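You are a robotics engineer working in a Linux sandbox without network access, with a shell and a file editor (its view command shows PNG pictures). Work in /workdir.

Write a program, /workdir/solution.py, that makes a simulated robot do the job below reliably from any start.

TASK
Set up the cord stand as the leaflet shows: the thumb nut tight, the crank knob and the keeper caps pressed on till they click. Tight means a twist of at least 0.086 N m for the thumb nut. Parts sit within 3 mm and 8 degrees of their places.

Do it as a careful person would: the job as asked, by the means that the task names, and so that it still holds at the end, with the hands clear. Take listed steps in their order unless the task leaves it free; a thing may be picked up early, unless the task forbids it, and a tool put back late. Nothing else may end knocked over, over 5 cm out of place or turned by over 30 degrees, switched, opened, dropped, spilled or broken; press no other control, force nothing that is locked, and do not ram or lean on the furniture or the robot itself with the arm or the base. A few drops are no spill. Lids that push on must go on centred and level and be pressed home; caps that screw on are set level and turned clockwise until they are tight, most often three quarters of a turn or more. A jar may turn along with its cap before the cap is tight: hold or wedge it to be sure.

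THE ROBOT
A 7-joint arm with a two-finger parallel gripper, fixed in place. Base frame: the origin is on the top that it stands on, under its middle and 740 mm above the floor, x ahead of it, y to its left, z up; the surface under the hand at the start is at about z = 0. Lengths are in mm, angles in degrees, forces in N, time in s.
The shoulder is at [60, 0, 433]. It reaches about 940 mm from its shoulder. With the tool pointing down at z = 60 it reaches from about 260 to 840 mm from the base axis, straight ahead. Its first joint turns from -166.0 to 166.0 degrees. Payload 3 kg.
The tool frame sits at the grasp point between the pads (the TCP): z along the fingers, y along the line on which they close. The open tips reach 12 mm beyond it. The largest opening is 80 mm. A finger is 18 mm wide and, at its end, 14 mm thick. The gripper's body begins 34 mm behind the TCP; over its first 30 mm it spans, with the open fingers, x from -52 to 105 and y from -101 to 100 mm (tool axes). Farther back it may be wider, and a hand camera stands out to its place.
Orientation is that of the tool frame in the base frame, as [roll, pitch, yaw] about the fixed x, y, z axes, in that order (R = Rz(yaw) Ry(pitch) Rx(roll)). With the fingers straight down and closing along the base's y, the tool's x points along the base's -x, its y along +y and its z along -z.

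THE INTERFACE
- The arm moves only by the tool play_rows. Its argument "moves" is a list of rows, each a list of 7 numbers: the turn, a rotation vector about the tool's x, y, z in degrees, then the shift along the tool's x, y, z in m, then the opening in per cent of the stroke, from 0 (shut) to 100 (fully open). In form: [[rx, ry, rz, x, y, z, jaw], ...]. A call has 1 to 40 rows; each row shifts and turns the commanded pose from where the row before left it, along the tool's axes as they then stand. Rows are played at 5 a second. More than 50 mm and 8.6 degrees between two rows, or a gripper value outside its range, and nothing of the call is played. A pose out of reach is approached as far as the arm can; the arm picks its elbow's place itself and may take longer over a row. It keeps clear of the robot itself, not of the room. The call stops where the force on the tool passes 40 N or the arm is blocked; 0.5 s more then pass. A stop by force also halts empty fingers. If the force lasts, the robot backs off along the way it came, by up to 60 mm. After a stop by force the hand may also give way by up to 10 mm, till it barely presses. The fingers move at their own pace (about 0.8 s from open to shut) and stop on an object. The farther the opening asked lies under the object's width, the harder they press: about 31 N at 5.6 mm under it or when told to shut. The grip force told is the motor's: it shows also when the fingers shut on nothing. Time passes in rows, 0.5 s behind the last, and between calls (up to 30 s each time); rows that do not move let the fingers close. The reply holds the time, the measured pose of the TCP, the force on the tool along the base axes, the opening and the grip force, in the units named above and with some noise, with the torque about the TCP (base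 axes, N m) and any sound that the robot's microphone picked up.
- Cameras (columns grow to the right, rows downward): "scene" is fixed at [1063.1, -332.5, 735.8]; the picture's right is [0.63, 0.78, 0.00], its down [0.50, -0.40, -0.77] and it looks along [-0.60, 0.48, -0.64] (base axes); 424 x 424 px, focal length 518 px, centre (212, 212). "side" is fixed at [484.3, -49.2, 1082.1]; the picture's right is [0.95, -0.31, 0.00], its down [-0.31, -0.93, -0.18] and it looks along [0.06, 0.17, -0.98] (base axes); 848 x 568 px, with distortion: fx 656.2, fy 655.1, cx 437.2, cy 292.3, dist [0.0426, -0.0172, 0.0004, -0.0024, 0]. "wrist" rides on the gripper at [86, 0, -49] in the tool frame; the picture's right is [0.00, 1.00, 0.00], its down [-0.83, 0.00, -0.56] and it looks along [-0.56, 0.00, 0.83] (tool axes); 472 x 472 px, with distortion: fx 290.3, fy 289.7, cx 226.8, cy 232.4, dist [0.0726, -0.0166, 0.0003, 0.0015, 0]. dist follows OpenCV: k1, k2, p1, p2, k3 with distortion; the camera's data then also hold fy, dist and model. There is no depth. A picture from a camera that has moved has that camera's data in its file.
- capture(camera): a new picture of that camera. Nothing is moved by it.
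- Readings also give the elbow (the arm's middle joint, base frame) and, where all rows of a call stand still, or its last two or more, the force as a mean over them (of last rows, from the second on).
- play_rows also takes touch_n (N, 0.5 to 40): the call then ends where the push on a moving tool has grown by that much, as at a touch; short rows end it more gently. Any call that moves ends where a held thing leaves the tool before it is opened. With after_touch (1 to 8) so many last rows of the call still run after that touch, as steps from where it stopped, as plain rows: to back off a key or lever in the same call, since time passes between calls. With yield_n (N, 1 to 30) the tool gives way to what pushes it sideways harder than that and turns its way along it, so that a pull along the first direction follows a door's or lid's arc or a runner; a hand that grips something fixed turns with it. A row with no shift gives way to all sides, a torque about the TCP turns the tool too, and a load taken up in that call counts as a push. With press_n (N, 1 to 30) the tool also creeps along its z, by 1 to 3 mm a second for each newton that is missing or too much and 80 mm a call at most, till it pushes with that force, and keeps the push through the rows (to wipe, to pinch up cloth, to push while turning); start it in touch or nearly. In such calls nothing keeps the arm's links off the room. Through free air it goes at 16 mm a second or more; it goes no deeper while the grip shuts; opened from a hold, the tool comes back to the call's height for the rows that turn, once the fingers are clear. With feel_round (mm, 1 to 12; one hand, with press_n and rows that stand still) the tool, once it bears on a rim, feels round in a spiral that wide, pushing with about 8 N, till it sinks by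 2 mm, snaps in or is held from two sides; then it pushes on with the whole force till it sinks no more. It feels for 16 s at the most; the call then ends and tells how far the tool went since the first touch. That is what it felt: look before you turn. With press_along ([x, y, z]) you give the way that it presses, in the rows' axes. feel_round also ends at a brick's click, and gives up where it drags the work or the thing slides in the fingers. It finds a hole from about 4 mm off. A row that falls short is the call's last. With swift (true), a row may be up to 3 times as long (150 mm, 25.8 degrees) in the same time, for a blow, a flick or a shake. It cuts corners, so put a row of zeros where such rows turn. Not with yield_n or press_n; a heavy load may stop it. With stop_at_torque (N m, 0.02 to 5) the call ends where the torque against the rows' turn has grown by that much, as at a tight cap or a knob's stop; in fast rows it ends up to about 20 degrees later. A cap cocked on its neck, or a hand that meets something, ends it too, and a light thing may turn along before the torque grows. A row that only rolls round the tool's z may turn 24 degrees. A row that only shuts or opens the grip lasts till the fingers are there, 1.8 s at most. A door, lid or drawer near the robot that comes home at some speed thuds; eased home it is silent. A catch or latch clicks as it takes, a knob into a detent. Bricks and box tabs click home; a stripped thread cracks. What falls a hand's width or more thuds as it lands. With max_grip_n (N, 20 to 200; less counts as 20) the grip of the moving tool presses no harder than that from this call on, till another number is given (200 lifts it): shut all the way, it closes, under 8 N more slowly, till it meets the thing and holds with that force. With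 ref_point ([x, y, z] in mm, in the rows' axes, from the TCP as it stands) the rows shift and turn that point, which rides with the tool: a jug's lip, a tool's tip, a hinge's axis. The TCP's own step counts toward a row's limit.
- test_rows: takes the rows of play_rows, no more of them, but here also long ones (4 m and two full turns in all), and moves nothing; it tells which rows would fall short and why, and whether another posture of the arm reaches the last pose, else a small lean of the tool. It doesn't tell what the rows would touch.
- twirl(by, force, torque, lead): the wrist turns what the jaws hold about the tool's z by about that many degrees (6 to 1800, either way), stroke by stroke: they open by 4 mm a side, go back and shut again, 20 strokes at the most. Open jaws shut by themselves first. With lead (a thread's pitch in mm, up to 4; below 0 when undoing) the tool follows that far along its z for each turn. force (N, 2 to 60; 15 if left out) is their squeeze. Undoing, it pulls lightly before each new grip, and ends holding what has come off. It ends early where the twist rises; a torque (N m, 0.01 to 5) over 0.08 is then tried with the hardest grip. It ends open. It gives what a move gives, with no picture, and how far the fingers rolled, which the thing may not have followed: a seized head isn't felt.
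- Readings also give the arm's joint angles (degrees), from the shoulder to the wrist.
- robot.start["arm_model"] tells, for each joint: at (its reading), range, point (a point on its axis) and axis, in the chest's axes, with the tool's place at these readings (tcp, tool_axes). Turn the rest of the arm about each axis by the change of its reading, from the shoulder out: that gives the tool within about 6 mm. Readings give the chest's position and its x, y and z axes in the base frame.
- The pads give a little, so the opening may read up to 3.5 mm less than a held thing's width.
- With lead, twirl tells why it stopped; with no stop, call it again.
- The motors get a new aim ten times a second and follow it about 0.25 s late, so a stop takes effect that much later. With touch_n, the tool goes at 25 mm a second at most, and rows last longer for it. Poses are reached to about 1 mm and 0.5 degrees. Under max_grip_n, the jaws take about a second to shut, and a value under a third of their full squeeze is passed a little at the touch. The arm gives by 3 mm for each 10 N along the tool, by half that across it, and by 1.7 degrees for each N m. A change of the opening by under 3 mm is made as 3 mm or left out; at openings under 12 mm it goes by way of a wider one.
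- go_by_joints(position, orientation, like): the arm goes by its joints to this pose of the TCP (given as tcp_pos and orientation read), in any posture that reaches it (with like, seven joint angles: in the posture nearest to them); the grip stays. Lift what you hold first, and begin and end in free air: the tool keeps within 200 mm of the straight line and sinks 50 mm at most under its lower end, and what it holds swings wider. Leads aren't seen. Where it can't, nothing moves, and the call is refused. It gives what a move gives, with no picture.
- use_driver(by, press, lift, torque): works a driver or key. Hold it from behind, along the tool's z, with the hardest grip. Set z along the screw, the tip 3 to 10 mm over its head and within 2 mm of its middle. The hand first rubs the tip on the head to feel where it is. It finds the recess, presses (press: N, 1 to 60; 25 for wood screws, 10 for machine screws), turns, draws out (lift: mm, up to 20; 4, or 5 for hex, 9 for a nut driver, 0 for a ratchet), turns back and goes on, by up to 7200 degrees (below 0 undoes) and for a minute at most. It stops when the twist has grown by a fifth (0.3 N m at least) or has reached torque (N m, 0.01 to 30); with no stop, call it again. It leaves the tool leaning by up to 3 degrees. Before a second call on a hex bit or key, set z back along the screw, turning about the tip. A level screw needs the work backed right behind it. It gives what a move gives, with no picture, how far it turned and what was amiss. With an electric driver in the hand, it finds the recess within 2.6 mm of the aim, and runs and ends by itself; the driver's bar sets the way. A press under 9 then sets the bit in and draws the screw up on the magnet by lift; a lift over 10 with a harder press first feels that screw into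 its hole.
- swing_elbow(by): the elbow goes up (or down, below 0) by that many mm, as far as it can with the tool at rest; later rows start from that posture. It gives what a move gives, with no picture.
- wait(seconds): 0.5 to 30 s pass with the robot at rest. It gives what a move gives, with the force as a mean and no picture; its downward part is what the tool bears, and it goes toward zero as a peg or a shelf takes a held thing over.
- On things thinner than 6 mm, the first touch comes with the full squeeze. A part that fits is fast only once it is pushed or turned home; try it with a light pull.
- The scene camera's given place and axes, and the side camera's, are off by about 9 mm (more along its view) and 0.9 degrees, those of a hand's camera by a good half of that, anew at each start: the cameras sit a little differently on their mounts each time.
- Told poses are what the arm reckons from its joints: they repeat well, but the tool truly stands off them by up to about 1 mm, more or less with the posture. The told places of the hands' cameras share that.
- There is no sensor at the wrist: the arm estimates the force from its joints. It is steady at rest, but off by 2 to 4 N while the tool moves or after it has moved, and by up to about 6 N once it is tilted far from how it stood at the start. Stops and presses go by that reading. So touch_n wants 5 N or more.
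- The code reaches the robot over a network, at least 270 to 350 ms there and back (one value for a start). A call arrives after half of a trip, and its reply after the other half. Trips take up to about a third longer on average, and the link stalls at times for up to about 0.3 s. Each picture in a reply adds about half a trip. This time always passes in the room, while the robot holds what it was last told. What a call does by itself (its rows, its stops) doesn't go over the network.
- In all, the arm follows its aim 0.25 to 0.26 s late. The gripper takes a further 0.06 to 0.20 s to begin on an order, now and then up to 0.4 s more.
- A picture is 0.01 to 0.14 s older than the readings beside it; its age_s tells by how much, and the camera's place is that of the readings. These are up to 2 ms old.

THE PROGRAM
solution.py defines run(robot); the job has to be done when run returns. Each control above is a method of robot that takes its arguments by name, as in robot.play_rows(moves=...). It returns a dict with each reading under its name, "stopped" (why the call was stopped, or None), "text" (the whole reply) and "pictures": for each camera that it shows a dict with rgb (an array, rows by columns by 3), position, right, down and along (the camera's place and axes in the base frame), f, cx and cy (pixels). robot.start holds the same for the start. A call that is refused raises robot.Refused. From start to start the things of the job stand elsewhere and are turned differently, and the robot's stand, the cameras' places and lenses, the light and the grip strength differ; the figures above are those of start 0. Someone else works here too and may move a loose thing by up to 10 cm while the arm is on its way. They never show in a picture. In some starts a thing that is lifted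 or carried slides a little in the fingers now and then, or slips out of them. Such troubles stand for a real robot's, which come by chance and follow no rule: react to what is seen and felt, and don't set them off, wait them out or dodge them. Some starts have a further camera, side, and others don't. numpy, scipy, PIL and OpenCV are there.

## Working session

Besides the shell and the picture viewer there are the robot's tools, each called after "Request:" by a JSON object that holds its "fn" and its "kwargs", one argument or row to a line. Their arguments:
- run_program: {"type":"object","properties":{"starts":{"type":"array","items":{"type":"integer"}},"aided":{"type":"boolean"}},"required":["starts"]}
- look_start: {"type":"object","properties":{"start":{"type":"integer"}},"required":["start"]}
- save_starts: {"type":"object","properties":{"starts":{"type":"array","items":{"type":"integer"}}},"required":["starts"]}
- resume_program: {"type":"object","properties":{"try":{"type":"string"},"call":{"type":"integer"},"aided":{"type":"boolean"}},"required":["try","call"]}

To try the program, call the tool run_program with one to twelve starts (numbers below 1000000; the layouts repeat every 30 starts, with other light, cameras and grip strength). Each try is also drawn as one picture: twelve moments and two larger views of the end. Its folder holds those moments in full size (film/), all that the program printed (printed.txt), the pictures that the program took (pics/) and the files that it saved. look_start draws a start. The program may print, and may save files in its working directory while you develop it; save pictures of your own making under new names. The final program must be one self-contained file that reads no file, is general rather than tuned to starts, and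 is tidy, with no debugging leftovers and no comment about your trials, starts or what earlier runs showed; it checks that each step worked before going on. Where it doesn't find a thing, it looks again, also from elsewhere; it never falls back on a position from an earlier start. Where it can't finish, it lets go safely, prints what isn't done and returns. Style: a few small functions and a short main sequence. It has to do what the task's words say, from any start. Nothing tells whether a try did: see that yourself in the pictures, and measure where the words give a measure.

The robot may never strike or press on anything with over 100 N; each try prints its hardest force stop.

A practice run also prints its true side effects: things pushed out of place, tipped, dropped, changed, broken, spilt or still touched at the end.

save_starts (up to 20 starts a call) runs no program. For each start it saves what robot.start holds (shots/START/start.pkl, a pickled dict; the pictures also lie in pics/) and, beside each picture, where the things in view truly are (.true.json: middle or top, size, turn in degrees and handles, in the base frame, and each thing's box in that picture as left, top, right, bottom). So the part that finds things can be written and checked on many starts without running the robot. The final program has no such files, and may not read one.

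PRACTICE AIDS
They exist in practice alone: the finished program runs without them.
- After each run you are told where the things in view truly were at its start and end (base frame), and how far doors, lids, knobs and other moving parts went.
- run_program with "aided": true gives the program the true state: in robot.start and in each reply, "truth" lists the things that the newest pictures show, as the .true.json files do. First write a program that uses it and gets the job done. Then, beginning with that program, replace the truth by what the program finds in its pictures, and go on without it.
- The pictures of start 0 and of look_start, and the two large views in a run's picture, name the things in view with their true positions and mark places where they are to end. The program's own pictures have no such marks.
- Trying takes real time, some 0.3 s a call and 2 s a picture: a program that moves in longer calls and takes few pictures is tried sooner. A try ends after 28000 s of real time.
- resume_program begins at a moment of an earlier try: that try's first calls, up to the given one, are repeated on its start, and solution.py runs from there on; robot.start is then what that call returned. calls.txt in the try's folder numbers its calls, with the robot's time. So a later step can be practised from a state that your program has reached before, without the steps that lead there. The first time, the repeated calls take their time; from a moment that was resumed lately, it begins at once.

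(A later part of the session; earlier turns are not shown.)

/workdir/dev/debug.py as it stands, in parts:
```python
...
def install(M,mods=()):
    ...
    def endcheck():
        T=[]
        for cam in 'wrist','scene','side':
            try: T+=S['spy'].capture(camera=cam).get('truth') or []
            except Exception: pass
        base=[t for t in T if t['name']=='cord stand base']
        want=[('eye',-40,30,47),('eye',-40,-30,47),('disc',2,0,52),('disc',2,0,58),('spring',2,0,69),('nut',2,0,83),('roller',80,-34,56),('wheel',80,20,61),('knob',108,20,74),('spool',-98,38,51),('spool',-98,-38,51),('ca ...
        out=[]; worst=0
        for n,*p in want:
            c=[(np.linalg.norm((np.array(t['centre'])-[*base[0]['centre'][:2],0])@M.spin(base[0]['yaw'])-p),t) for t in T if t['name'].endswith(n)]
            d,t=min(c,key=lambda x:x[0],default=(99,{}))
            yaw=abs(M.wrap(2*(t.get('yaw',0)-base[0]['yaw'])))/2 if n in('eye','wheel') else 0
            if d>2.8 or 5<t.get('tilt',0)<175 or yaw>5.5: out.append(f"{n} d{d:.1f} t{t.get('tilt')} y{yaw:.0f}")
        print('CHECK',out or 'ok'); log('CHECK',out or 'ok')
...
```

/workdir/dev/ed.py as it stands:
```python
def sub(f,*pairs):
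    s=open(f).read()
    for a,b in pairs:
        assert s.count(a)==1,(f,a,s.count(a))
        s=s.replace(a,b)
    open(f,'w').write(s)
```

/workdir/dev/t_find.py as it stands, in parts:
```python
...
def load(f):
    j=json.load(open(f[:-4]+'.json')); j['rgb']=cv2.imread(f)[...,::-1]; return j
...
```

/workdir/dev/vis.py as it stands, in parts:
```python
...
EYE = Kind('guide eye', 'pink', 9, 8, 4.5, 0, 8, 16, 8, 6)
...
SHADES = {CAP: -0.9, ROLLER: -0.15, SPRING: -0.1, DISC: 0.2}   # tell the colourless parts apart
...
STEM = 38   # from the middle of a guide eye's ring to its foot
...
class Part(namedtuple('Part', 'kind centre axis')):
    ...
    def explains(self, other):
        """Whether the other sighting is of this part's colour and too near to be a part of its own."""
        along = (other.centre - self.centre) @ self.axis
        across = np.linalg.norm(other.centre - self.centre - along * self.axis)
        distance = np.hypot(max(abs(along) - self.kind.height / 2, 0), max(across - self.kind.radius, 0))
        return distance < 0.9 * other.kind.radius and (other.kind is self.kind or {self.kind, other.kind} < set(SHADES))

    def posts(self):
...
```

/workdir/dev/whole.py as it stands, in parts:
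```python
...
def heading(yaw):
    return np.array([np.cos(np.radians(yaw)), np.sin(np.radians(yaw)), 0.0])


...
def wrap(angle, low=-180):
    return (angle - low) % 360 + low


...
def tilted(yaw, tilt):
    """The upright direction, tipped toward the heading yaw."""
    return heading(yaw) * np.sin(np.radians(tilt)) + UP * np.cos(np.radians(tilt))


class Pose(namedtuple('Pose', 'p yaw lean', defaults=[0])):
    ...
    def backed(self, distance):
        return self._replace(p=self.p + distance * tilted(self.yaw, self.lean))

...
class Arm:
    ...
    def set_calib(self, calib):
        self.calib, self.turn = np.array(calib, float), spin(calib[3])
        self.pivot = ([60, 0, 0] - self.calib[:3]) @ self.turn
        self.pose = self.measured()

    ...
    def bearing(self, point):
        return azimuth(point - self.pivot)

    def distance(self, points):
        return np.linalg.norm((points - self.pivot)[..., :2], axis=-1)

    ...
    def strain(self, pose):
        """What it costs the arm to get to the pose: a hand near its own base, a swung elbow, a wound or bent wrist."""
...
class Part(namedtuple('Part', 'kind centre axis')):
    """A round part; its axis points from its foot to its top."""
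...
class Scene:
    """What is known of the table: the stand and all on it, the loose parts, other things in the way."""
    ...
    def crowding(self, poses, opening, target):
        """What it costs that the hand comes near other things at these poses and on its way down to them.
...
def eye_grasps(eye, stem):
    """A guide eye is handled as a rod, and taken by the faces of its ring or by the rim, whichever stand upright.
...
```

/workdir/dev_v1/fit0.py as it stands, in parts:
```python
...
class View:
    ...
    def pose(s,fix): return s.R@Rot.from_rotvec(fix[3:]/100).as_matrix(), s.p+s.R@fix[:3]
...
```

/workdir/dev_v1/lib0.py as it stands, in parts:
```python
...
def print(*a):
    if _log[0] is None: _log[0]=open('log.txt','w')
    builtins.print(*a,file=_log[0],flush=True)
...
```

```bash
cd /workdir/dev && cat > t_erect.py <<'E'
import pickle,types,numpy as np
import whole as M
np.set_printoptions(precision=0,suppress=True)
def scene(run):
    D=pickle.load(open(f'/workdir/runs/{run}/data.pkl','rb'))
    sc=M.Scene(types.SimpleNamespace(start=D['start']),[]); sc.arm.set_calib(D['calib']); sc.clutter=D['clutter']; sc.loose=[]; return sc
if __name__=='__main__':
  for run,cases in (('065_start249',[((-338.6,-238.2,8),69,158),((-354,-214,9),110,22),((-193.7,-265.5,8.4),-24,68),((-312,-264.7,8),-19,70),((-404,-233.8,8),-19,66),((-405.8,-202.9,8.7),-26,64),((-406.1,-203,8.4),-23,64)]),
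                  ('065_start252',[((.9,-232.8,2.4),None,-64),((-123,-192.5,2.4),None,-88),((-50,-194,2.6),None,-106),((-150.7,-232.7,2.6),None,-108),((89,-202,2.5),None,-108),((42,-164,2.4),None,-110),((-59,-228,2.6),None,-104)])):
    sc=scene(run); print(run,sc.arm.pivot)
    for c,az,st in cases:
        eye=M.Part(M.EYE,np.array(c,float),M.UP if az is None else M.heading(az)); stem=M.heading(st) if az is None else M.tilted(st,98)
        G=[g for g in M.eye_grasps(eye,stem) if abs(g.lay-g.pose.lean)>60]
        R=sorted((g.cost+(cr:=sc.crowding([g.pose.backed(45),g.pose],g.opening,eye))+(s:=sc.arm.strain(g.pose)),g.cost,cr,s,g.pose.lean,M.wrap(g.pose.yaw-sc.arm.bearing(g.pose.p)),sc.arm.distance(g.pose.p)) for g in G)
        print(c,st,len(G),'total,cost,crowd,strain,lean,rel,d',np.array(R[:2]).round().tolist())
E
timeout 300 python3 t_erect.py; for s in 249 252; do awk '/^> mount  tension/{exit} {print}' /workdir/runs/065_start$s/log.txt | grep -c "travel refused"; done
```

```text
065_start249 [ 202. -242.    0.]
(-338.6, -238.2, 8) 158 100 total,cost,crowd,strain,lean,rel,d [[69.0, 50.0, 0.0, 19.0, -30.0, -22.0, 536.0], [83.0, 66.0, 0.0, 17.0, -30.0, -22.0, 536.0]]
(-354, -214, 9) 22 100 total,cost,crowd,strain,lean,rel,d [[45.0, 44.0, 0.0, 0.0, 50.0, 25.0, 563.0], [45.0, 45.0, 0.0, 0.0, 45.0, 25.0, 563.0]]
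(-193.7, -265.5, 8.4) 68 100 total,cost,crowd,strain,lean,rel,d [[50.0, 50.0, 0.0, 0.0, 40.0, 64.0, 399.0], [66.0, 66.0, 0.0, 0.0, 40.0, 64.0, 399.0]]
(-312, -264.7, 8) 70 100 total,cost,crowd,strain,lean,rel,d [[50.0, 50.0, 0.0, 0.0, 40.0, 67.0, 517.0], [66.0, 66.0, 0.0, 0.0, 40.0, 67.0, 517.0]]
(-404, -233.8, 8) 66 100 total,cost,crowd,strain,lean,rel,d [[46.0, 46.0, 0.0, 0.0, 45.0, 66.0, 609.0], [50.0, 50.0, 0.0, 0.0, 40.0, 66.0, 609.0]]
(-405.8, -202.9, 8.7) 64 100 total,cost,crowd,strain,lean,rel,d [[45.0, 45.0, 0.0, 0.0, 50.0, 67.0, 612.0], [45.0, 45.0, 0.0, 0.0, 45.0, 67.0, 612.0]]
(-406.1, -203, 8.4) 64 100 total,cost,crowd,strain,lean,rel,d [[45.0, 45.0, 0.0, 0.0, 50.0, 67.0, 612.0], [45.0, 45.0, 0.0, 0.0, 45.0, 67.0, 612.0]]
065_start252 [ 453. -192.    0.]
(0.9, -232.8, 2.4) -64 20 total,cost,crowd,strain,lean,rel,d [[203.0, 203.0, 0.0, 0.0, 50.0, -69.0, 455.0], [219.0, 219.0, 0.0, 0.0, 50.0, -69.0, 455.0]]
(-123, -192.5, 2.4) -88 10 total,cost,crowd,strain,lean,rel,d [[333.0, 333.0, 0.0, 0.0, 50.0, 92.0, 576.0], [349.0, 349.0, 0.0, 0.0, 50.0, 92.0, 576.0]]
(-50, -194, 2.6) -106 14 total,cost,crowd,strain,lean,rel,d [[275.0, 264.0, 12.0, 0.0, 50.0, -91.0, 503.0], [291.0, 280.0, 12.0, 0.0, 50.0, -91.0, 503.0]]
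(-150.7, -232.7, 2.6) -108 20 total,cost,crowd,strain,lean,rel,d [[289.0, 263.0, 26.0, 0.0, 50.0, -97.0, 604.0], [305.0, 279.0, 26.0, 0.0, 50.0, -97.0, 604.0]]
(89, -202, 2.5) -108 20 total,cost,crowd,strain,lean,rel,d [[221.0, 203.0, 18.0, 0.0, 50.0, -109.0, 364.0], [237.0, 219.0, 18.0, 0.0, 50.0, -109.0, 364.0]]
(42, -164, 2.4) -110 10 total,cost,crowd,strain,lean,rel,d [[333.0, 333.0, 0.0, 0.0, 50.0, 74.0, 413.0], [349.0, 349.0, 0.0, 0.0, 50.0, 74.0, 413.0]]
(-59, -228, 2.6) -104 20 total,cost,crowd,strain,lean,rel,d [[213.0, 203.0, 11.0, 0.0, 50.0, -108.0, 513.0], [229.0, 219.0, 11.0, 0.0, 50.0, -108.0, 513.0]]
0
0
```

```bash
cd /workdir/dev && python3 - <<'E'
from ed import sub
sub('vis.py',('''        """Whether the other sighting is of this part's colour and too near to be a part of its own."""
''','''        """Whether the other sighting is of this part's colour and too near to be a part of its own.
        A fallen guide eye is sighted well off its place, as it is taken to stand on its stem."""
'''),("""        return distance < 0.9 * other.kind.radius and (other.kind is self.kind or {self.kind, other.kind} < set(SHADES))
""","""        alike = other.kind is self.kind or {self.kind, other.kind} < set(SHADES)
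        return alike and distance < (1.2 * STEM if self.kind is EYE else 0.9 * other.kind.radius)
"""))
sub('debug.py',("        for n,*p in want:\n","        for n,*p in [want[i] for i in cfg.get('steps',range(14))]:\n"))
E
echo '{"max":3,"per":3,"seed":1,"p":1.2,"steps":[0,1]}' > inject.json; python3 mk.py dev
```

```text
undefined: set() lines 1340 longest 126
eye [(0, 0, 0, 44, 8), (51, 50, -40, 40, 18), (44, 50, -32, 45, 8)]
```

Request:
{"fn": "run_program", "kwargs": {
  "starts": [249,252,257,263,255,256],
  "aided": true
}}

```text
start 249: the program ran to its end; ended at 1295 s after 830 calls; force stops 0; side effects: none; picture: runs/066_start249/film.png
truly, at the start (base frame, mm): cord spool middle [607.0, 150.0, 37.0], turned -152.0 degrees; guide eye middle [548.0, 166.0, 33.0], turned -45.0 degrees; tension disc middle [235.0, -140.0, 19.0], turned -135.0 degrees; cord spool middle [542.0, -26.0, 37.0], turned 144.0 degrees; guide eye middle [498.0, 117.0, 33.0], turned -45.0 degrees; tension disc middle [196.0, -179.0, 19.0], turned -135.0 degrees; tension spring middle [53.0, -307.0, 8.0], turned -163.0 degrees; measuring wheel middle [274.0, -221.0, 21.0], turned -135.0 degrees; pinch roller middle [52.0, -193.0, 7.0], turned -176.0 degrees; thumb nut middle [313.0, 158.0, 7.0], turned 99.0 degrees; crank knob middle [133.0, -256.0, 8.0], turned -138.0 degrees; keeper cap middle [403.0, 293.0, 8.0], turned -157.0 degrees; keeper cap middle [472.0, 286.0, 8.0], turned -69.0 degrees; keeper cap middle [424.0, 184.0, 17.0], turned 33.0 degrees; cord stand base middle [375.0, -28.0, 51.0], turned -135.0 degrees; cord stand leaflet middle [518.0, -275.0, 133.0], turned -137.0 degrees
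truly, at the end (base frame, mm): cord spool middle [562.0, 88.0, 37.0], turned -153.0 degrees; guide eye middle [424.0, -21.0, 47.0], turned -135.0 degrees; tension disc middle [235.0, -140.0, 19.0], turned -135.0 degrees; cord spool middle [542.0, -26.0, 37.0], turned 144.0 degrees; guide eye middle [387.0, 290.0, 7.0], turned 24.0 degrees; tension disc middle [196.0, -179.0, 19.0], turned -135.0 degrees; tension spring middle [53.0, -307.0, 8.0], turned -163.0 degrees; measuring wheel middle [274.0, -221.0, 21.0], turned -135.0 degrees; pinch roller middle [52.0, -193.0, 7.0], turned -176.0 degrees; thumb nut middle [313.0, 158.0, 7.0], turned 99.0 degrees; crank knob middle [133.0, -256.0, 8.0], turned -138.0 degrees; keeper cap middle [409.0, 301.0, 8.0], turned -158.0 degrees; keeper cap middle [472.0, 286.0, 8.0], turned -69.0 degrees; keeper cap middle [424.0, 189.0, 17.0], turned 34.0 degrees; cord stand base middle [375.0, -28.0, 51.0], turned -135.0 degrees; cord stand parts board middle [375.0, -28.0, 10.0], turned -135.0 degrees
guide eye: the part has slipped
guide eye: the fingers did not get down to the part
guide eye: the fingers did not get down to the part
guide eye: the fingers did not get down to the part
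guide eye: the fingers did not get down to the part
guide eye: the fingers did not get down to the part
guide eye: the fingers did not get down to the part
guide eye: the fingers did not get down to the part
guide eye: the fingers did not get down to the part
guide eye: the fingers did not get down to the part
Stopped: the guide eye could not be mounted. Not mounted: guide eye
CHECK ['eye d59.7 t0 y0']

start 252: the program ran to its end; ended at 901 s after 584 calls; force stops 0; side effects: none; picture: runs/066_start252/film.png
truly, at the start (base frame, mm): cord spool middle [771.0, 355.0, 37.0], turned -60.0 degrees; guide eye middle [689.0, 378.0, 33.0], turned -45.0 degrees; tension disc middle [376.0, 72.0, 19.0], turned -135.0 degrees; cord spool middle [772.0, 234.0, 32.0], turned 47.0 degrees; guide eye middle [640.0, 329.0, 33.0], turned -45.0 degrees; tension disc middle [337.0, 33.0, 19.0], turned -135.0 degrees; tension spring middle [286.0, 25.0, 17.0], turned 40.0 degrees; measuring wheel middle [429.0, -21.0, 21.0], turned -14.0 degrees; pinch roller middle [232.0, -79.0, 7.0], turned 41.0 degrees; thumb nut middle [399.0, 209.0, 16.0], turned -137.0 degrees; crank knob middle [228.0, 139.0, 8.0], turned -4.0 degrees; keeper cap middle [586.0, 443.0, 8.0], turned -158.0 degrees; keeper cap middle [707.0, 423.0, 17.0], turned -176.0 degrees; keeper cap middle [466.0, 332.0, 10.0], turned 51.0 degrees; cord stand base middle [516.0, 184.0, 51.0], turned -135.0 degrees; cord stand parts board middle [516.0, 184.0, 10.0], turned -135.0 degrees
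truly, at the end (base frame, mm): cord spool middle [771.0, 355.0, 37.0], turned -60.0 degrees; guide eye middle [566.0, 191.0, 47.0], turned 45.0 degrees; tension disc middle [376.0, 72.0, 19.0], turned -135.0 degrees; cord spool middle [772.0, 234.0, 32.0], turned 47.0 degrees; guide eye middle [609.0, 291.0, 13.0], turned 97.0 degrees; tension disc middle [337.0, 33.0, 19.0], turned -135.0 degrees; tension spring middle [286.0, 25.0, 17.0], turned 40.0 degrees; measuring wheel middle [429.0, -20.0, 21.0], turned -14.0 degrees; pinch roller middle [232.0, -79.0, 7.0], turned 41.0 degrees; thumb nut middle [399.0, 209.0, 16.0], turned -137.0 degrees; crank knob middle [335.0, 326.0, 8.0], turned -115.0 degrees; keeper cap middle [586.0, 443.0, 8.0], turned -158.0 degrees; keeper cap middle [707.0, 423.0, 17.0], turned -176.0 degrees; keeper cap middle [466.0, 332.0, 10.0], turned 51.0 degrees; cord stand base middle [516.0, 184.0, 51.0], turned -135.0 degrees; cord stand parts board middle [516.0, 184.0, 10.0], turned -135.0 degrees
guide eye: the fingers did not find the part
guide eye: the part has slipped
guide eye: the part has slipped
guide eye: the hand has no room or does not reach there
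guide eye: the hand has no room or does not reach there
guide eye: the part is no longer there
guide eye: the hand has no room or does not reach there
guide eye: the hand has no room or does not reach there
guide eye: the hand has no room or does not reach there
guide eye: the hand has no room or does not reach there
guide eye: the part is no longer there
Stopped: the guide eye could not be mounted. Not mounted: guide eye
CHECK ['eye d60.4 t0 y0']

start 257: the program ran to its end; ended at 982 s after 592 calls; force stops 0; side effects: none; picture: runs/066_start257/film.png
truly, at the start (base frame, mm): cord spool middle [212.0, 285.0, 37.0], turned -72.0 degrees; guide eye middle [245.0, 220.0, 33.0], turned 90.0 degrees; tension disc middle [683.0, 215.0, 19.0], turned 0.0 degrees; cord spool middle [320.0, 265.0, 37.0], turned -89.0 degrees; guide eye middle [315.0, 220.0, 33.0], turned 90.0 degrees; tension disc middle [738.0, 215.0, 19.0], turned 0.0 degrees; tension spring middle [760.0, 41.0, 8.0], turned -176.0 degrees; measuring wheel middle [713.0, 300.0, 21.0], turned 0.0 degrees; pinch roller middle [842.0, 83.0, 7.0], turned -31.0 degrees; thumb nut middle [565.0, 108.0, 11.0], turned -163.0 degrees; crank knob middle [747.0, 128.0, 17.0], turned -79.0 degrees; keeper cap middle [218.0, 101.0, 8.0], turned 125.0 degrees; keeper cap middle [302.0, 49.0, 8.0], turned -3.0 degrees; keeper cap middle [414.0, 104.0, 12.0], turned -83.0 degrees; cord stand base middle [505.0, 235.0, 51.0], turned 0.0 degrees; cord stand parts board middle [505.0, 235.0, 10.0], turned 0.0 degrees
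truly, at the end (base frame, mm): cord spool middle [212.0, 285.0, 37.0], turned -72.0 degrees; guide eye middle [465.0, 265.0, 47.0], turned 0.0 degrees; tension disc middle [683.0, 215.0, 19.0], turned 0.0 degrees; cord spool middle [320.0, 265.0, 37.0], turned -90.0 degrees; guide eye middle [465.0, 205.0, 47.0], turned -1.0 degrees; tension disc middle [738.0, 215.0, 19.0], turned 0.0 degrees; tension spring middle [760.0, 41.0, 8.0], turned -176.0 degrees; measuring wheel middle [713.0, 300.0, 21.0], turned 0.0 degrees; pinch roller middle [842.0, 83.0, 7.0], turned -31.0 degrees; thumb nut middle [565.0, 108.0, 11.0], turned -163.0 degrees; crank knob middle [745.0, 129.0, 17.0], turned 140.0 degrees; keeper cap middle [218.0, 101.0, 8.0], turned 125.0 degrees; keeper cap middle [302.0, 49.0, 8.0], turned -3.0 degrees; keeper cap middle [414.0, 104.0, 12.0], turned -84.0 degrees; cord stand base middle [505.0, 235.0, 51.0], turned 0.0 degrees; cord stand parts board middle [505.0, 235.0, 10.0], turned 0.0 degrees
guide eye: the fingers did not get down to the part
guide eye: the fingers did not find the part
guide eye: the part does not stay upright
guide eye: the fingers did not get down to the part
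guide eye: the fingers did not get down to the part
guide eye: the fingers did not get down to the part
The cord stand is set up.
CHECK ok

start 263: the program ran to its end; ended at 1613 s after 1056 calls; force stops 31, the hardest at 45 N; side effects: none; picture: runs/066_start263/film.png
truly, at the start (base frame, mm): cord spool middle [360.0, -171.0, 37.0], turned -125.0 degrees; guide eye middle [270.0, -195.0, 33.0], turned 0.0 degrees; tension disc middle [265.0, -633.0, 19.0], turned -90.0 degrees; cord spool middle [350.0, -271.0, 37.0], turned -90.0 degrees; guide eye middle [270.0, -265.0, 33.0], turned 0.0 degrees; tension disc middle [265.0, -688.0, 19.0], turned -90.0 degrees; tension spring middle [155.0, -766.0, 5.0], turned -51.0 degrees; measuring wheel middle [350.0, -663.0, 21.0], turned -90.0 degrees; pinch roller middle [156.0, -697.0, 12.0], turned 171.0 degrees; thumb nut middle [100.0, -608.0, 7.0], turned 133.0 degrees; crank knob middle [108.0, -661.0, 8.0], turned -138.0 degrees; keeper cap middle [102.0, -173.0, 8.0], turned -1.0 degrees; keeper cap middle [231.0, -162.0, 17.0], turned -118.0 degrees; keeper cap middle [71.0, -425.0, 8.0], turned -159.0 degrees
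truly, at the end (base frame, mm): cord spool middle [360.0, -171.0, 37.0], turned -125.0 degrees; guide eye middle [318.0, -298.0, 16.0], turned 36.0 degrees; tension disc middle [265.0, -633.0, 19.0], turned -90.0 degrees; cord spool middle [358.0, -272.0, 37.0], turned -93.0 degrees; guide eye middle [315.0, -415.0, 47.0], turned -89.0 degrees; tension disc middle [265.0, -688.0, 19.0], turned -90.0 degrees; tension spring middle [155.0, -766.0, 5.0], turned -51.0 degrees; measuring wheel middle [350.0, -663.0, 21.0], turned -90.0 degrees; pinch roller middle [156.0, -697.0, 12.0], turned 172.0 degrees; thumb nut middle [100.0, -608.0, 7.0], turned 133.0 degrees; crank knob middle [108.0, -661.0, 8.0], turned -138.0 degrees; keeper cap middle [102.0, -173.0, 8.0], turned -1.0 degrees; keeper cap middle [231.0, -162.0, 17.0], turned -118.0 degrees; keeper cap middle [71.0, -425.0, 8.0], turned -159.0 degrees; cord stand base middle [285.0, -455.0, 51.0], turned -90.0 degrees; cord stand parts board middle [285.0, -455.0, 10.0], turned -90.0 degrees
guide eye: the part has slipped
guide eye: the part has slipped
guide eye: the hand has no room or does not reach there
guide eye: the part has slipped
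guide eye: the hand has no room or does not reach there
guide eye: the hand has no room or does not reach there
guide eye: the hand has no room or does not reach there
guide eye: the hand has no room or does not reach there
guide eye: the hand has no room or does not reach there
guide eye: the hand has no room or does not reach there
guide eye: the hand has no room or does not reach there
guide eye: the fingers did not get down to the part
guide eye: the hand has no room or does not reach there
guide eye: the hand has no room or does not reach there
Stopped: the guide eye could not be mounted. Not mounted: guide eye
CHECK ['eye d60.0 t0 y1']

start 255: the program ran to its end; ended at 583 s after 376 calls; force stops 0; side effects: none; picture: runs/066_start255/film.png
truly, at the start (base frame, mm): cord spool middle [369.0, 17.0, 37.0], turned -46.0 degrees; guide eye middle [329.0, -18.0, 33.0], turned 45.0 degrees; tension disc middle [635.0, -331.0, 19.0], turned -45.0 degrees; cord spool middle [439.0, -15.0, 37.0], turned -45.0 degrees; guide eye middle [378.0, -67.0, 33.0], turned 45.0 degrees; tension disc middle [674.0, -370.0, 19.0], turned -45.0 degrees; tension spring middle [581.0, -517.0, 8.0], turned 105.0 degrees; measuring wheel middle [716.0, -292.0, 21.0], turned -45.0 degrees; pinch roller middle [733.0, -432.0, 7.0], turned 123.0 degrees; thumb nut middle [490.0, -397.0, 7.0], turned 141.0 degrees; crank knob middle [574.0, -457.0, 8.0], turned 56.0 degrees; keeper cap middle [216.0, -19.0, 8.0], turned -95.0 degrees; keeper cap middle [276.0, -21.0, 17.0], turned -3.0 degrees; keeper cap middle [257.0, -203.0, 8.0], turned 117.0 degrees; cord stand leaflet middle [631.0, 49.0, 133.0], turned -42.0 degrees; cord stand base middle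 [523.0, -191.0, 51.0], turned -45.0 degrees
truly, at the end (base frame, mm): cord spool middle [370.0, 17.0, 37.0], turned -46.0 degrees; guide eye middle [474.0, -184.0, 47.0], turned -45.0 degrees; tension disc middle [635.0, -331.0, 19.0], turned -45.0 degrees; cord spool middle [439.0, -15.0, 37.0], turned -45.0 degrees; guide eye middle [516.0, -142.0, 47.0], turned -45.0 degrees; tension disc middle [674.0, -370.0, 19.0], turned -45.0 degrees; tension spring middle [581.0, -517.0, 8.0], turned 105.0 degrees; measuring wheel middle [716.0, -292.0, 21.0], turned -45.0 degrees; pinch roller middle [733.0, -432.0, 7.0], turned 123.0 degrees; thumb nut middle [490.0, -397.0, 7.0], turned 141.0 degrees; crank knob middle [574.0, -457.0, 8.0], turned 56.0 degrees; keeper cap middle [216.0, -19.0, 8.0], turned -95.0 degrees; keeper cap middle [276.0, -21.0, 17.0], turned -3.0 degrees; keeper cap middle [257.0, -203.0, 8.0], turned 117.0 degrees; cord stand base middle [523.0, -191.0, 51.0], turned -45.0 degrees; cord stand parts board middle [523.0, -191.0, 10.0], turned -45.0 degrees
guide eye: the fingers did not get down to the part
guide eye: the fingers did not get down to the part
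guide eye: the fingers did not get down to the part
guide eye: the fingers did not get down to the part
The cord stand is set up.
CHECK ok

start 256: the program ran to its end; ended at 331 s after 210 calls; force stops 0; side effects: none; picture: runs/066_start256/film.png
truly, at the start (base frame, mm): cord spool middle [310.0, -710.0, 37.0], turned 168.0 degrees; guide eye middle [343.0, -654.0, 33.0], turned -135.0 degrees; tension disc middle [37.0, -341.0, 19.0], turned 135.0 degrees; cord spool middle [245.0, -646.0, 37.0], turned 173.0 degrees; guide eye middle [294.0, -605.0, 33.0], turned -135.0 degrees; tension disc middle [-2.0, -302.0, 19.0], turned 135.0 degrees; tension spring middle [68.0, -269.0, 17.0], turned 128.0 degrees; measuring wheel middle [-71.0, -406.0, 21.0], turned 53.0 degrees; pinch roller middle [-83.0, -172.0, 7.0], turned 117.0 degrees; thumb nut middle [191.0, -264.0, 7.0], turned -69.0 degrees; crank knob middle [-20.0, -199.0, 8.0], turned 162.0 degrees; keeper cap middle [445.0, -506.0, 8.0], turned 134.0 degrees; keeper cap middle [510.0, -567.0, 8.0], turned 29.0 degrees; keeper cap middle [334.0, -432.0, 8.0], turned 171.0 degrees; cord stand base middle [149.0, -481.0, 51.0], turned 135.0 degrees; cord stand parts board middle [149.0, -481.0, 10.0], turned 135.0 degrees
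truly, at the end (base frame, mm): cord spool middle [310.0, -710.0, 37.0], turned 168.0 degrees; guide eye middle [156.0, -531.0, 47.0], turned 135.0 degrees; tension disc middle [37.0, -341.0, 19.0], turned 135.0 degrees; cord spool middle [245.0, -646.0, 37.0], turned 173.0 degrees; guide eye middle [198.0, -489.0, 47.0], turned -45.0 degrees; tension disc middle [-2.0, -302.0, 19.0], turned 135.0 degrees; tension spring middle [68.0, -269.0, 17.0], turned 128.0 degrees; pinch roller middle [-83.0, -172.0, 7.0], turned 117.0 degrees; thumb nut middle [191.0, -264.0, 7.0], turned -69.0 degrees; crank knob middle [-20.0, -199.0, 8.0], turned 162.0 degrees; keeper cap middle [445.0, -506.0, 8.0], turned 134.0 degrees; keeper cap middle [510.0, -567.0, 8.0], turned 29.0 degrees; keeper cap middle [334.0, -432.0, 8.0], turned 171.0 degrees; cord stand base middle [149.0, -481.0, 51.0], turned 135.0 degrees; cord stand parts board middle [149.0, -481.0, 10.0], turned 135.0 degrees; cord stand leaflet middle [-95.0, -636.0, 133.0], turned 137.0 degrees
guide eye: the part has slipped
The cord stand is set up.
CHECK ok
```

```bash
cd /workdir/dev; ls; cat inject.json; wc -l base.py arm.py vis.py scene.py act.py debug.py; ls /workdir/runs | tail -8
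```

```text
__pycache__
act.py
arm.py
bak
base.py
base_old.py
collect.py
data.py
debug.py
done.py
ed.py
ev.sh
fit0.py
fs.sh
inject.json
lg.sh
lib0.py
m1.py
m2.py
m3.py
mk.py
mont.py
near.py
ortho.py
scene.py
slips.py
sm.sh
spy.py
st.sh
t1.py
t_acc.py
t_board.py
t_board2.py
t_cam.py
t_cast.py
t_cov.py
t_drop.py
t_drop2.py
t_erect.py
t_eye.py
t_eye2.py
t_eye3.py
t_feas.py
t_find.py
t_fit.py
t_fk.py
t_flip.py
t_fp.py
t_hyp.py
t_ident.py
t_land.py
t_leaf.py
t_map.py
t_map2.py
t_ng.py
t_ng2.py
t_note.py
t_nut.py
t_probe.py
t_reg.py
t_replay.py
t_rise.py
t_rival.py
t_seat.py
t_shots.py
t_show.py
t_sight.py
t_slide.py
t_sp.py
t_sp2.py
t_sp3.py
t_stem.py
t_wheel.py
t_why.py
t_why2.py
t_why3.py
truth.py
vis.py
vis_old.py
whole.py
{"max":3,"per":3,"seed":1,"p":1.2,"steps":[0,1]}
  253 base.py
  230 arm.py
  322 vis.py
  214 scene.py
  321 act.py
  143 debug.py
 1483 total
065_start262
065_start263
066_start249
066_start252
066_start255
066_start256
066_start257
066_start263
```

```bash
cd /workdir/dev; cat act.py
```

```text
from scene import *

# ---------------------------------------------------------------- grasps

# A way to take a part. opening: of the fingers on their way down; width: between them once shut; lay, height:
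# the hand's lean and height for setting the part down; ready: it is held upright and can be mounted at once.
Grasp = namedtuple('Grasp', 'cost pose opening width lay height ready')
LAST_RESORT = 150


def foot(kind):
    return STEM if kind is EYE else kind.height / 2


def tip_height(lean):
    return 13 * np.cos(np.radians(lean)) + 9 * abs(np.sin(np.radians(lean)))


def fittings(part, aim, width):
    """The grasp aimed at, kept off the floor, and for tight places narrower and higher ones: (cost, pose, opening).
    One with the very tips of the fingers is a last resort."""
    highest = part.centre[2] + max(0.3 * min(part.kind.height, 26) * abs(part.axis[2]) - 2, part.kind.grip - 12)
    spare = min(part.centre[2] + half_height(part.kind, part.tilt) - 2 - highest, 5)
    for opening, price in (width + 18, 0), (width + 9, 16):
        points = aim.p + hand_points(opening) @ aim.R.T
        least = max((floor_at(points, 2) + 1.5 - points[:, 2]).max(), 0)
        for lift in 0, 4, 8:
            excess = aim.p[2] + least + lift - tip_height(aim.lean) - highest
            if excess < 0 or excess < spare and not lift:
                yield price + least + 4 * lift + LAST_RESORT * (excess > 0), aim.raised(least + lift), opening


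def yaws_along(direction, price):
    """The hand's yaws along that heading, either way round, each with a cost for being askew."""
    return [(direction + side + skew, price * abs(skew)) for side in (0, 180) for skew in range(-30, 31, 15)]


def side_grasps(part, yaws):
    """Grasps across the part's axis. What is not upright is turned on the way to the work spot."""
    kind = part.kind
    steady = np.degrees(np.arctan2(kind.radius, kind.height / 2)) / 3
    goals = (0, 0), (90, 80), (-90, 80), (180, 130 * sided(kind))
    for (yaw, cost), lean, (goal, price) in product(yaws, LEANS, goals):
        tilt = np.degrees(np.arctan2(part.axis @ heading(yaw), part.axis[2]))
        lay = np.clip(lean + wrap(goal - tilt), LEANS[0] - 5 * (kind.height > 50), LEANS[-1])
        off = abs(wrap(tilt + lay - lean - goal))
        new_up, rest = tilted(yaw, lean - lay), half_height(kind, tilt + lay - lean)
        offset = kind.grip * part.axis * np.sign(part.axis @ tilted(yaw, lean) + 1e-6)
        shortfall = max(tip_height(lay) - rest - offset @ new_up, 0)
        if off <= steady and shortfall < 11.5:
            ready = lean == 0 and price == 0 and abs(wrap(tilt - goal)) < 1
            cost += price + shortfall + 10 * off / steady + (abs(lean) + abs(lay)) / 10 + (0 if ready else 30)
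            aim = Pose(part.centre + offset + shortfall * new_up, yaw, lean)
            for extra, pose, opening in fittings(part, aim, kind.gap):
                height = rest + (pose.p - part.centre) @ new_up
                yield Grasp(cost + extra, pose, opening, kind.gap, lay, height, ready and extra < LAST_RESORT)


def carrying_grasps(part, turns):
    """Grasps that bring a part to the work spot as it lies. turns: the hand's yaws against its axis."""
    kind = part.kind
    for turn, lean, shift in product(turns, LEANS[1::2], (0, -5, 5)):
        yaw, cost = azimuth(part.axis) + turn, 120 + abs(shift) + wrap(4 * turn) ** 2 / 240 + abs(lean) / 5
        span = round(2 * half_height(kind, np.degrees(np.arccos(part.axis @ heading(yaw + 90) / 1.0001))))
        for extra, pose, opening in fittings(part, Pose(part.centre + shift * heading(yaw), yaw, lean), span):
            height = half_height(kind, part.tilt) + pose.p[2] - part.centre[2]
            yield Grasp(cost + extra, pose, opening, min(kind.height, kind.gap), lean, height, False)


def eye_grasps(eye, stem):
    """A guide eye is handled as a rod, and taken by the faces of its ring or by the rim, whichever stand upright.
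    To get it out of a tight place, the stem will do too."""
    by_faces = Part(EYE._replace(height=2 * STEM, hub=4), eye.centre, -stem)
    by_rim = by_faces._replace(kind=by_faces.kind._replace(gap=2 * EYE.radius, grip=2))
    if stem[2] == -1:
        return [*side_grasps(by_faces, yaws_along(azimuth(eye.axis) + 90, 4)),
                *side_grasps(by_rim, [(azimuth(eye.axis) + side, 25) for side in (0, 180)])]
    pieces = [Part(EYE._replace(radius=4), eye.centre + along * stem, heading(azimuth(stem))) for along in (20, 32)]
    return [*side_grasps(by_rim if abs(eye.axis[2]) > 0.7 else by_faces, yaws_along(azimuth(stem), 4)),
            *(way for piece in pieces for way in carrying_grasps(piece, [turn for turn, _ in yaws_along(0, 0)]))]


def grasps(arm, part, crank):
    """All ways to take a round part; the wheel is taken so that its crank can end at +x."""
    yaws = [(yaw, 0) for yaw in range(0, 360, 15)]
    if 1 < part.tilt < 179:
        return [*side_grasps(part, yaws_along(azimuth(part.axis), 2)), *carrying_grasps(part, range(0, 360, 15))]
    if part.kind is WHEEL:
        yaws = [(crank + aim, arm.strain(Pose(np.array([*AXLE[:2], 100]), aim)) + abs(wrap(2 * aim)) / 10)
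                for aim in (-45, -20, 0, 20, 45, 135, 160, 180, 200, 225)]
    return side_grasps(part, yaws)


# ---------------------------------------------------------------- taking and setting down

def close_on(scene, pose, grasp):
    """Moves the open fingers to the pose and shuts them; opens them again unless they find the part's width.
    A part that is only to be set down may be held askew."""
    arm = scene.arm
    arm.grip(grasp.opening)
    if not (arm.move(pose.backed(15), step=5, touch_n=12) and arm.move(pose, step=1.5, touch_n=12)):
        raise Trouble('the fingers did not get down to the part')
    arm.grip(0)
    if not arm.holds(grasp.width) and not grasp.ready and grasp.width < arm.gap < grasp.opening - 8:
        grasp = grasp._replace(width=round(arm.gap + 1))
    if not arm.holds(grasp.width):
        arm.grip(grasp.opening)
        raise Trouble('the fingers did not find the part')
    scene.held = grasp


def check_held(scene):
    if not scene.arm.holds(scene.held.width):
        raise Trouble('the part has slipped')


def take(scene, part, ways):
    """Checks from just above that the part is still there, and grips it.
    A part that has been found at the same place before is only hidden if it does not show."""
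    arm, ways = scene.arm, [way._replace(cost=way.cost + 60 * sum(map(way.pose.resembles, scene.tried))) for way in ways]
    scene.aimed_at.append(part.centre)
    grasp = scene.go(ways, part, short=lambda pose: pose.backed(45))
    scene.tried.append(grasp.pose)
    if part.cover(scene.look()) < 0.3 and scene.tries(part) < 2:
        raise Trouble('the part is no longer there')
    close_on(scene, grasp.pose, grasp)
    scene.forget(part)
    arm.load = np.hypot(part.kind.radius, foot(part.kind) + part.kind.grip)
    return grasp


def let_go(scene):
    """Opens the fingers a little and lifts them clear."""
    arm = scene.arm
    if arm.opening == 0:
        arm.grip(arm.gap + 13)
    scene.held, arm.load = None, 0
    arm.move(arm.way_up(arm.pose)[0], step=15)


def wrist_turn(arm, goal):
    """How far the wrist turns on the way to the goal, and how far from its middle it ends."""
    now, then = (wrap(pose.yaw - arm.bearing(pose.p) - 45) for pose in (arm.pose, goal))
    return abs(then - now) + abs(then)


def set_down(scene, kind):
    """Puts the held part on a free spot of the table where the hand can come at it from all sides.
    A lying part is laid across the arm's reach, since the hand leans best to the sides."""
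    arm, held, spots = scene.arm, scene.held, grid(range(-390, 451, 30), range(-260, 100, 30), 0)
    by_ends, options = kind is not EYE and abs(held.width - kind.gap) > 2, []
    for spot in spots[floor_at(spots, 70) == 0]:
        cramped = (scene.clutter_at(circle(spot, UP, 140, 24)) > 0).any()
        cost = 40 * cramped + (99 - scene.room(spot[None])) / 2 + max(abs(arm.distance(spot) - 480) - 80, 0) / 4
        cost += np.linalg.norm(spot - arm.pose.p) / 15
        for turn in (-20, 0, 20, 180) if by_ends else (-90, 70, 90, 110):
            pose = Pose(spot + held.height * UP, arm.bearing(spot) + turn, held.lay)
            options.append((cost + wrist_turn(arm, pose) / 20, pose, held.width + 12))
    pose = scene.go(options, short=lambda pose: pose.raised(20))[1]
    arm.move(pose.raised(max(-1, tip_height(held.lay) + 0.7 - held.height)), step=1.5, touch_n=10)
    scene.expect(kind, arm.pose.p if arm.gap > 3 else arm.shut_at)
    let_go(scene)


def fetch(scene, kind):
    """Ends with such a part upright in the fingers. Gives the height of the grasp over the part's foot,
    and the yaws of the hand at which the part is turned as the leaflet shows."""
    for _ in range(5):
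        part, views = scene.find(kind)
        crank = crank_angle(views, part) if kind is WHEEL else 0
        ways = eye_grasps(part, stem_direction(views, part)) if kind is EYE else grasps(scene.arm, part, crank)
        grasp = take(scene, part, ways)
        if grasp.ready:
            across = 90 * (grasp.width == kind.gap)
            aims = {EYE: (across, across + 180), WHEEL: [grasp.pose.yaw - crank]}.get(kind, range(0, 360, 15))
            return grasp.pose.p[2] - part.centre[2] + foot(kind), aims
        set_down(scene, kind)
    raise Trouble('the part does not stay upright')


# ---------------------------------------------------------------- mounting

# A part, the post it goes on, the height of its foot there, and the push that it needs.
Step = namedtuple('Step', 'kind post seat push', defaults=[0])
STEPS = [*[Step(EYE, socket, 23, 15) for socket in SOCKETS],
         Step(DISC, STUD, 49), Step(DISC, STUD, 55), Step(SPRING, STUD, 61), Step(NUT, STUD, 83),
         Step(ROLLER, ROLLER_PIN, 49), Step(WHEEL, AXLE, 49), Step(KNOB, CRANK_PIN, 61, 22),
         *[Step(SPOOL, spindle, 23) for spindle in SPINDLES],
         *[Step(CAP, spindle, 80, 22) for spindle in SPINDLES], Step(CAP, AXLE, 73, 22)]
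NUT_RUN, NUT_PITCH, NUT_TORQUE = 6, 1.0, 0.16


def lower(scene, step, hang, aims):
    """Lowers the held part onto its post. If it slips there, it may have dropped on, and is taken again."""
    arm, kind, post, width = scene.arm, step.kind, step.post, scene.held.width
    seat, length = np.array([post.x, post.y, step.seat + hang]), post.top - step.seat
    options = [(wrist_turn(arm, Pose(seat, aim)) / 20, Pose(seat, aim), width + 12) for aim in aims]
    home = scene.go(options, Part(kind, seat, UP), short=lambda pose: pose.raised(length + 11))[1]
    arm.sounds = ''
    if arm.holds(width) and arm.move(home.raised(length - 5), step=1.3, touch_n=8):
        arm.move(home, step=2, touch_n=8)
    if not arm.holds(width) and np.hypot(*(arm.shut_at - seat)[:2]) < 15:
        close_on(scene, home.raised(4 * bool(kind.bevel)), scene.held)
    check_held(scene)
    return home


def push_home(scene, step, home):
    """Feels for the hole if the part bears on the post's tip, and pushes it home: caps and knob till they click."""
    arm, kind, length = scene.arm, step.kind, step.post.top - step.seat
    if arm.pose.p[2] > home.p[2] + length - 4:
        arm.press(10, feel_round=5)
    if step.push or arm.pose.p[2] > home.p[2] + 3:
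        arm.press(step.push or 8)
    if kind.bevel and 'snap' not in arm.sounds:
        arm.press(30)
    check_held(scene)
    x, y, z = arm.pose.p - home.p
    if 'snap' not in arm.sounds if kind.bevel else np.hypot(x, y) > 5 or z > min(7, length / 2):
        arm.move(home.raised(length + 11), step=5)
        raise Trouble('the part does not go on')


def tighten(arm):
    """Runs the nut down the stud until the twist has risen to the torque."""
    way = 0
    for _ in range(8):
        arm.reply = arm.robot.twirl(by=720, force=15, torque=NUT_TORQUE, lead=NUT_PITCH)
        arm.pose, arm.opening = arm.measured(), arm.gap
        way += NUT_PITCH * arm.reply['fingers rolled'] / 360
        if 'rose to the torque' in arm.reply['text'] and way > NUT_RUN / 2:
            return
    raise Trouble('the nut does not get tight')


def swing_crank(arm):
    """Leads the knob round to +x. The wheel may spin off as the grip ends, so the fingers first open only a little."""
    axle = np.array([AXLE.x, AXLE.y, arm.pose.p[2]])
    crank = arm.pose.p - axle
    turns = np.linspace(0, -azimuth(crank), int(abs(azimuth(crank)) / 8) + 2)
    arm.move(*[Pose(axle + spin(turn) @ crank, arm.pose.yaw + turn) for turn in turns], step=1.5, touch_n=10)
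    arm.grip(KNOB.gap + 2.5)
    arm.play([arm.row()] * 8)
    arm.grip(KNOB.gap + 12)


def check_seated(scene, step):
    """Looks from two sides whether the part's colour fills its outline; the glossy caps and knob show less of theirs."""
    kind, post = step.kind, step.post
    centre = np.array([post.x, post.y, step.seat + foot(kind) - NUT_RUN * (kind is NUT)])
    part = Part(kind, centre, heading(0) if kind is EYE else UP)
    views = [scene.look_at(centre, 150, turn, part=part) for turn in (-15, 105)]
    if np.mean([part.cover(view) for view in views]) < (0.25 if kind.bevel else 0.55):
        raise Trouble('the part is not in its place')
    scene.mounted.append(part)
    scene.needed.remove(kind)
    scene.posts.append(Post(post.x, post.y, kind.radius, centre[2] + half_height(kind, part.tilt)))


def crank_pin(scene):
    wheel = Part(WHEEL, np.array([AXLE.x, AXLE.y, 55.0]), UP)
    views = [scene.look_at(wheel.centre, 150, turn, part=wheel) for turn in (-75, 45, 165)]
    x, y, _ = wheel.centre + CRANK_RADIUS * heading(crank_angle(views, wheel))
    return CRANK_PIN._replace(x=x, y=y)


def mount(scene, step):
    if step.kind is KNOB:
        step = step._replace(post=crank_pin(scene))
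    home = lower(scene, step, *fetch(scene, step.kind))
    push_home(scene, step, home)
    if step.kind is NUT:
        tighten(scene.arm)
    if step.kind is KNOB:
        swing_crank(scene.arm)
        step = step._replace(post=CRANK_PIN)
    let_go(scene)
    check_seated(scene, step)


def withdraw(scene):
    """Lowers whatever is still held till it bears, lets go and lifts the hand clear."""
    arm = scene.arm
    if arm.opening == 0 and arm.gap > 3:
        arm.move(arm.pose.raised(15 - arm.pose.p[2]), step=3, touch_n=10)
    let_go(scene)


def empty_hand(scene, kind):
    """After a mishap: sets down what the fingers still hold, on the spot if need be, or notes where they lost it."""
    arm = scene.arm
    if arm.opening == 0 and arm.gap > 3:
        with suppress(Trouble):
            return set_down(scene, kind)
    if scene.held:
        scene.expect(kind, arm.pose.p if arm.gap > 3 else arm.shut_at)
    withdraw(scene)


def persist(scene, step):
    """Does the step, and begins it anew after a mishap."""
    scene.aimed_at, scene.tried = [], []
    for _ in range(10):
        try:
            return mount(scene, step)
        except Trouble as trouble:
            print(f'{step.kind.name}: {trouble}')
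            empty_hand(scene, step.kind)
    raise Trouble(f'the {step.kind.name} could not be mounted')


def run(robot):
    scene = Scene(robot, [step.kind for step in STEPS])
    try:
        scene.explore()
        for step in STEPS:
            persist(scene, step)
        print('The cord stand is set up.')
    except (Trouble, robot.Refused) as trouble:
        print(f'Stopped: {trouble}. Not mounted:', ', '.join(kind.name for kind in scene.needed))
    withdraw(scene)
```

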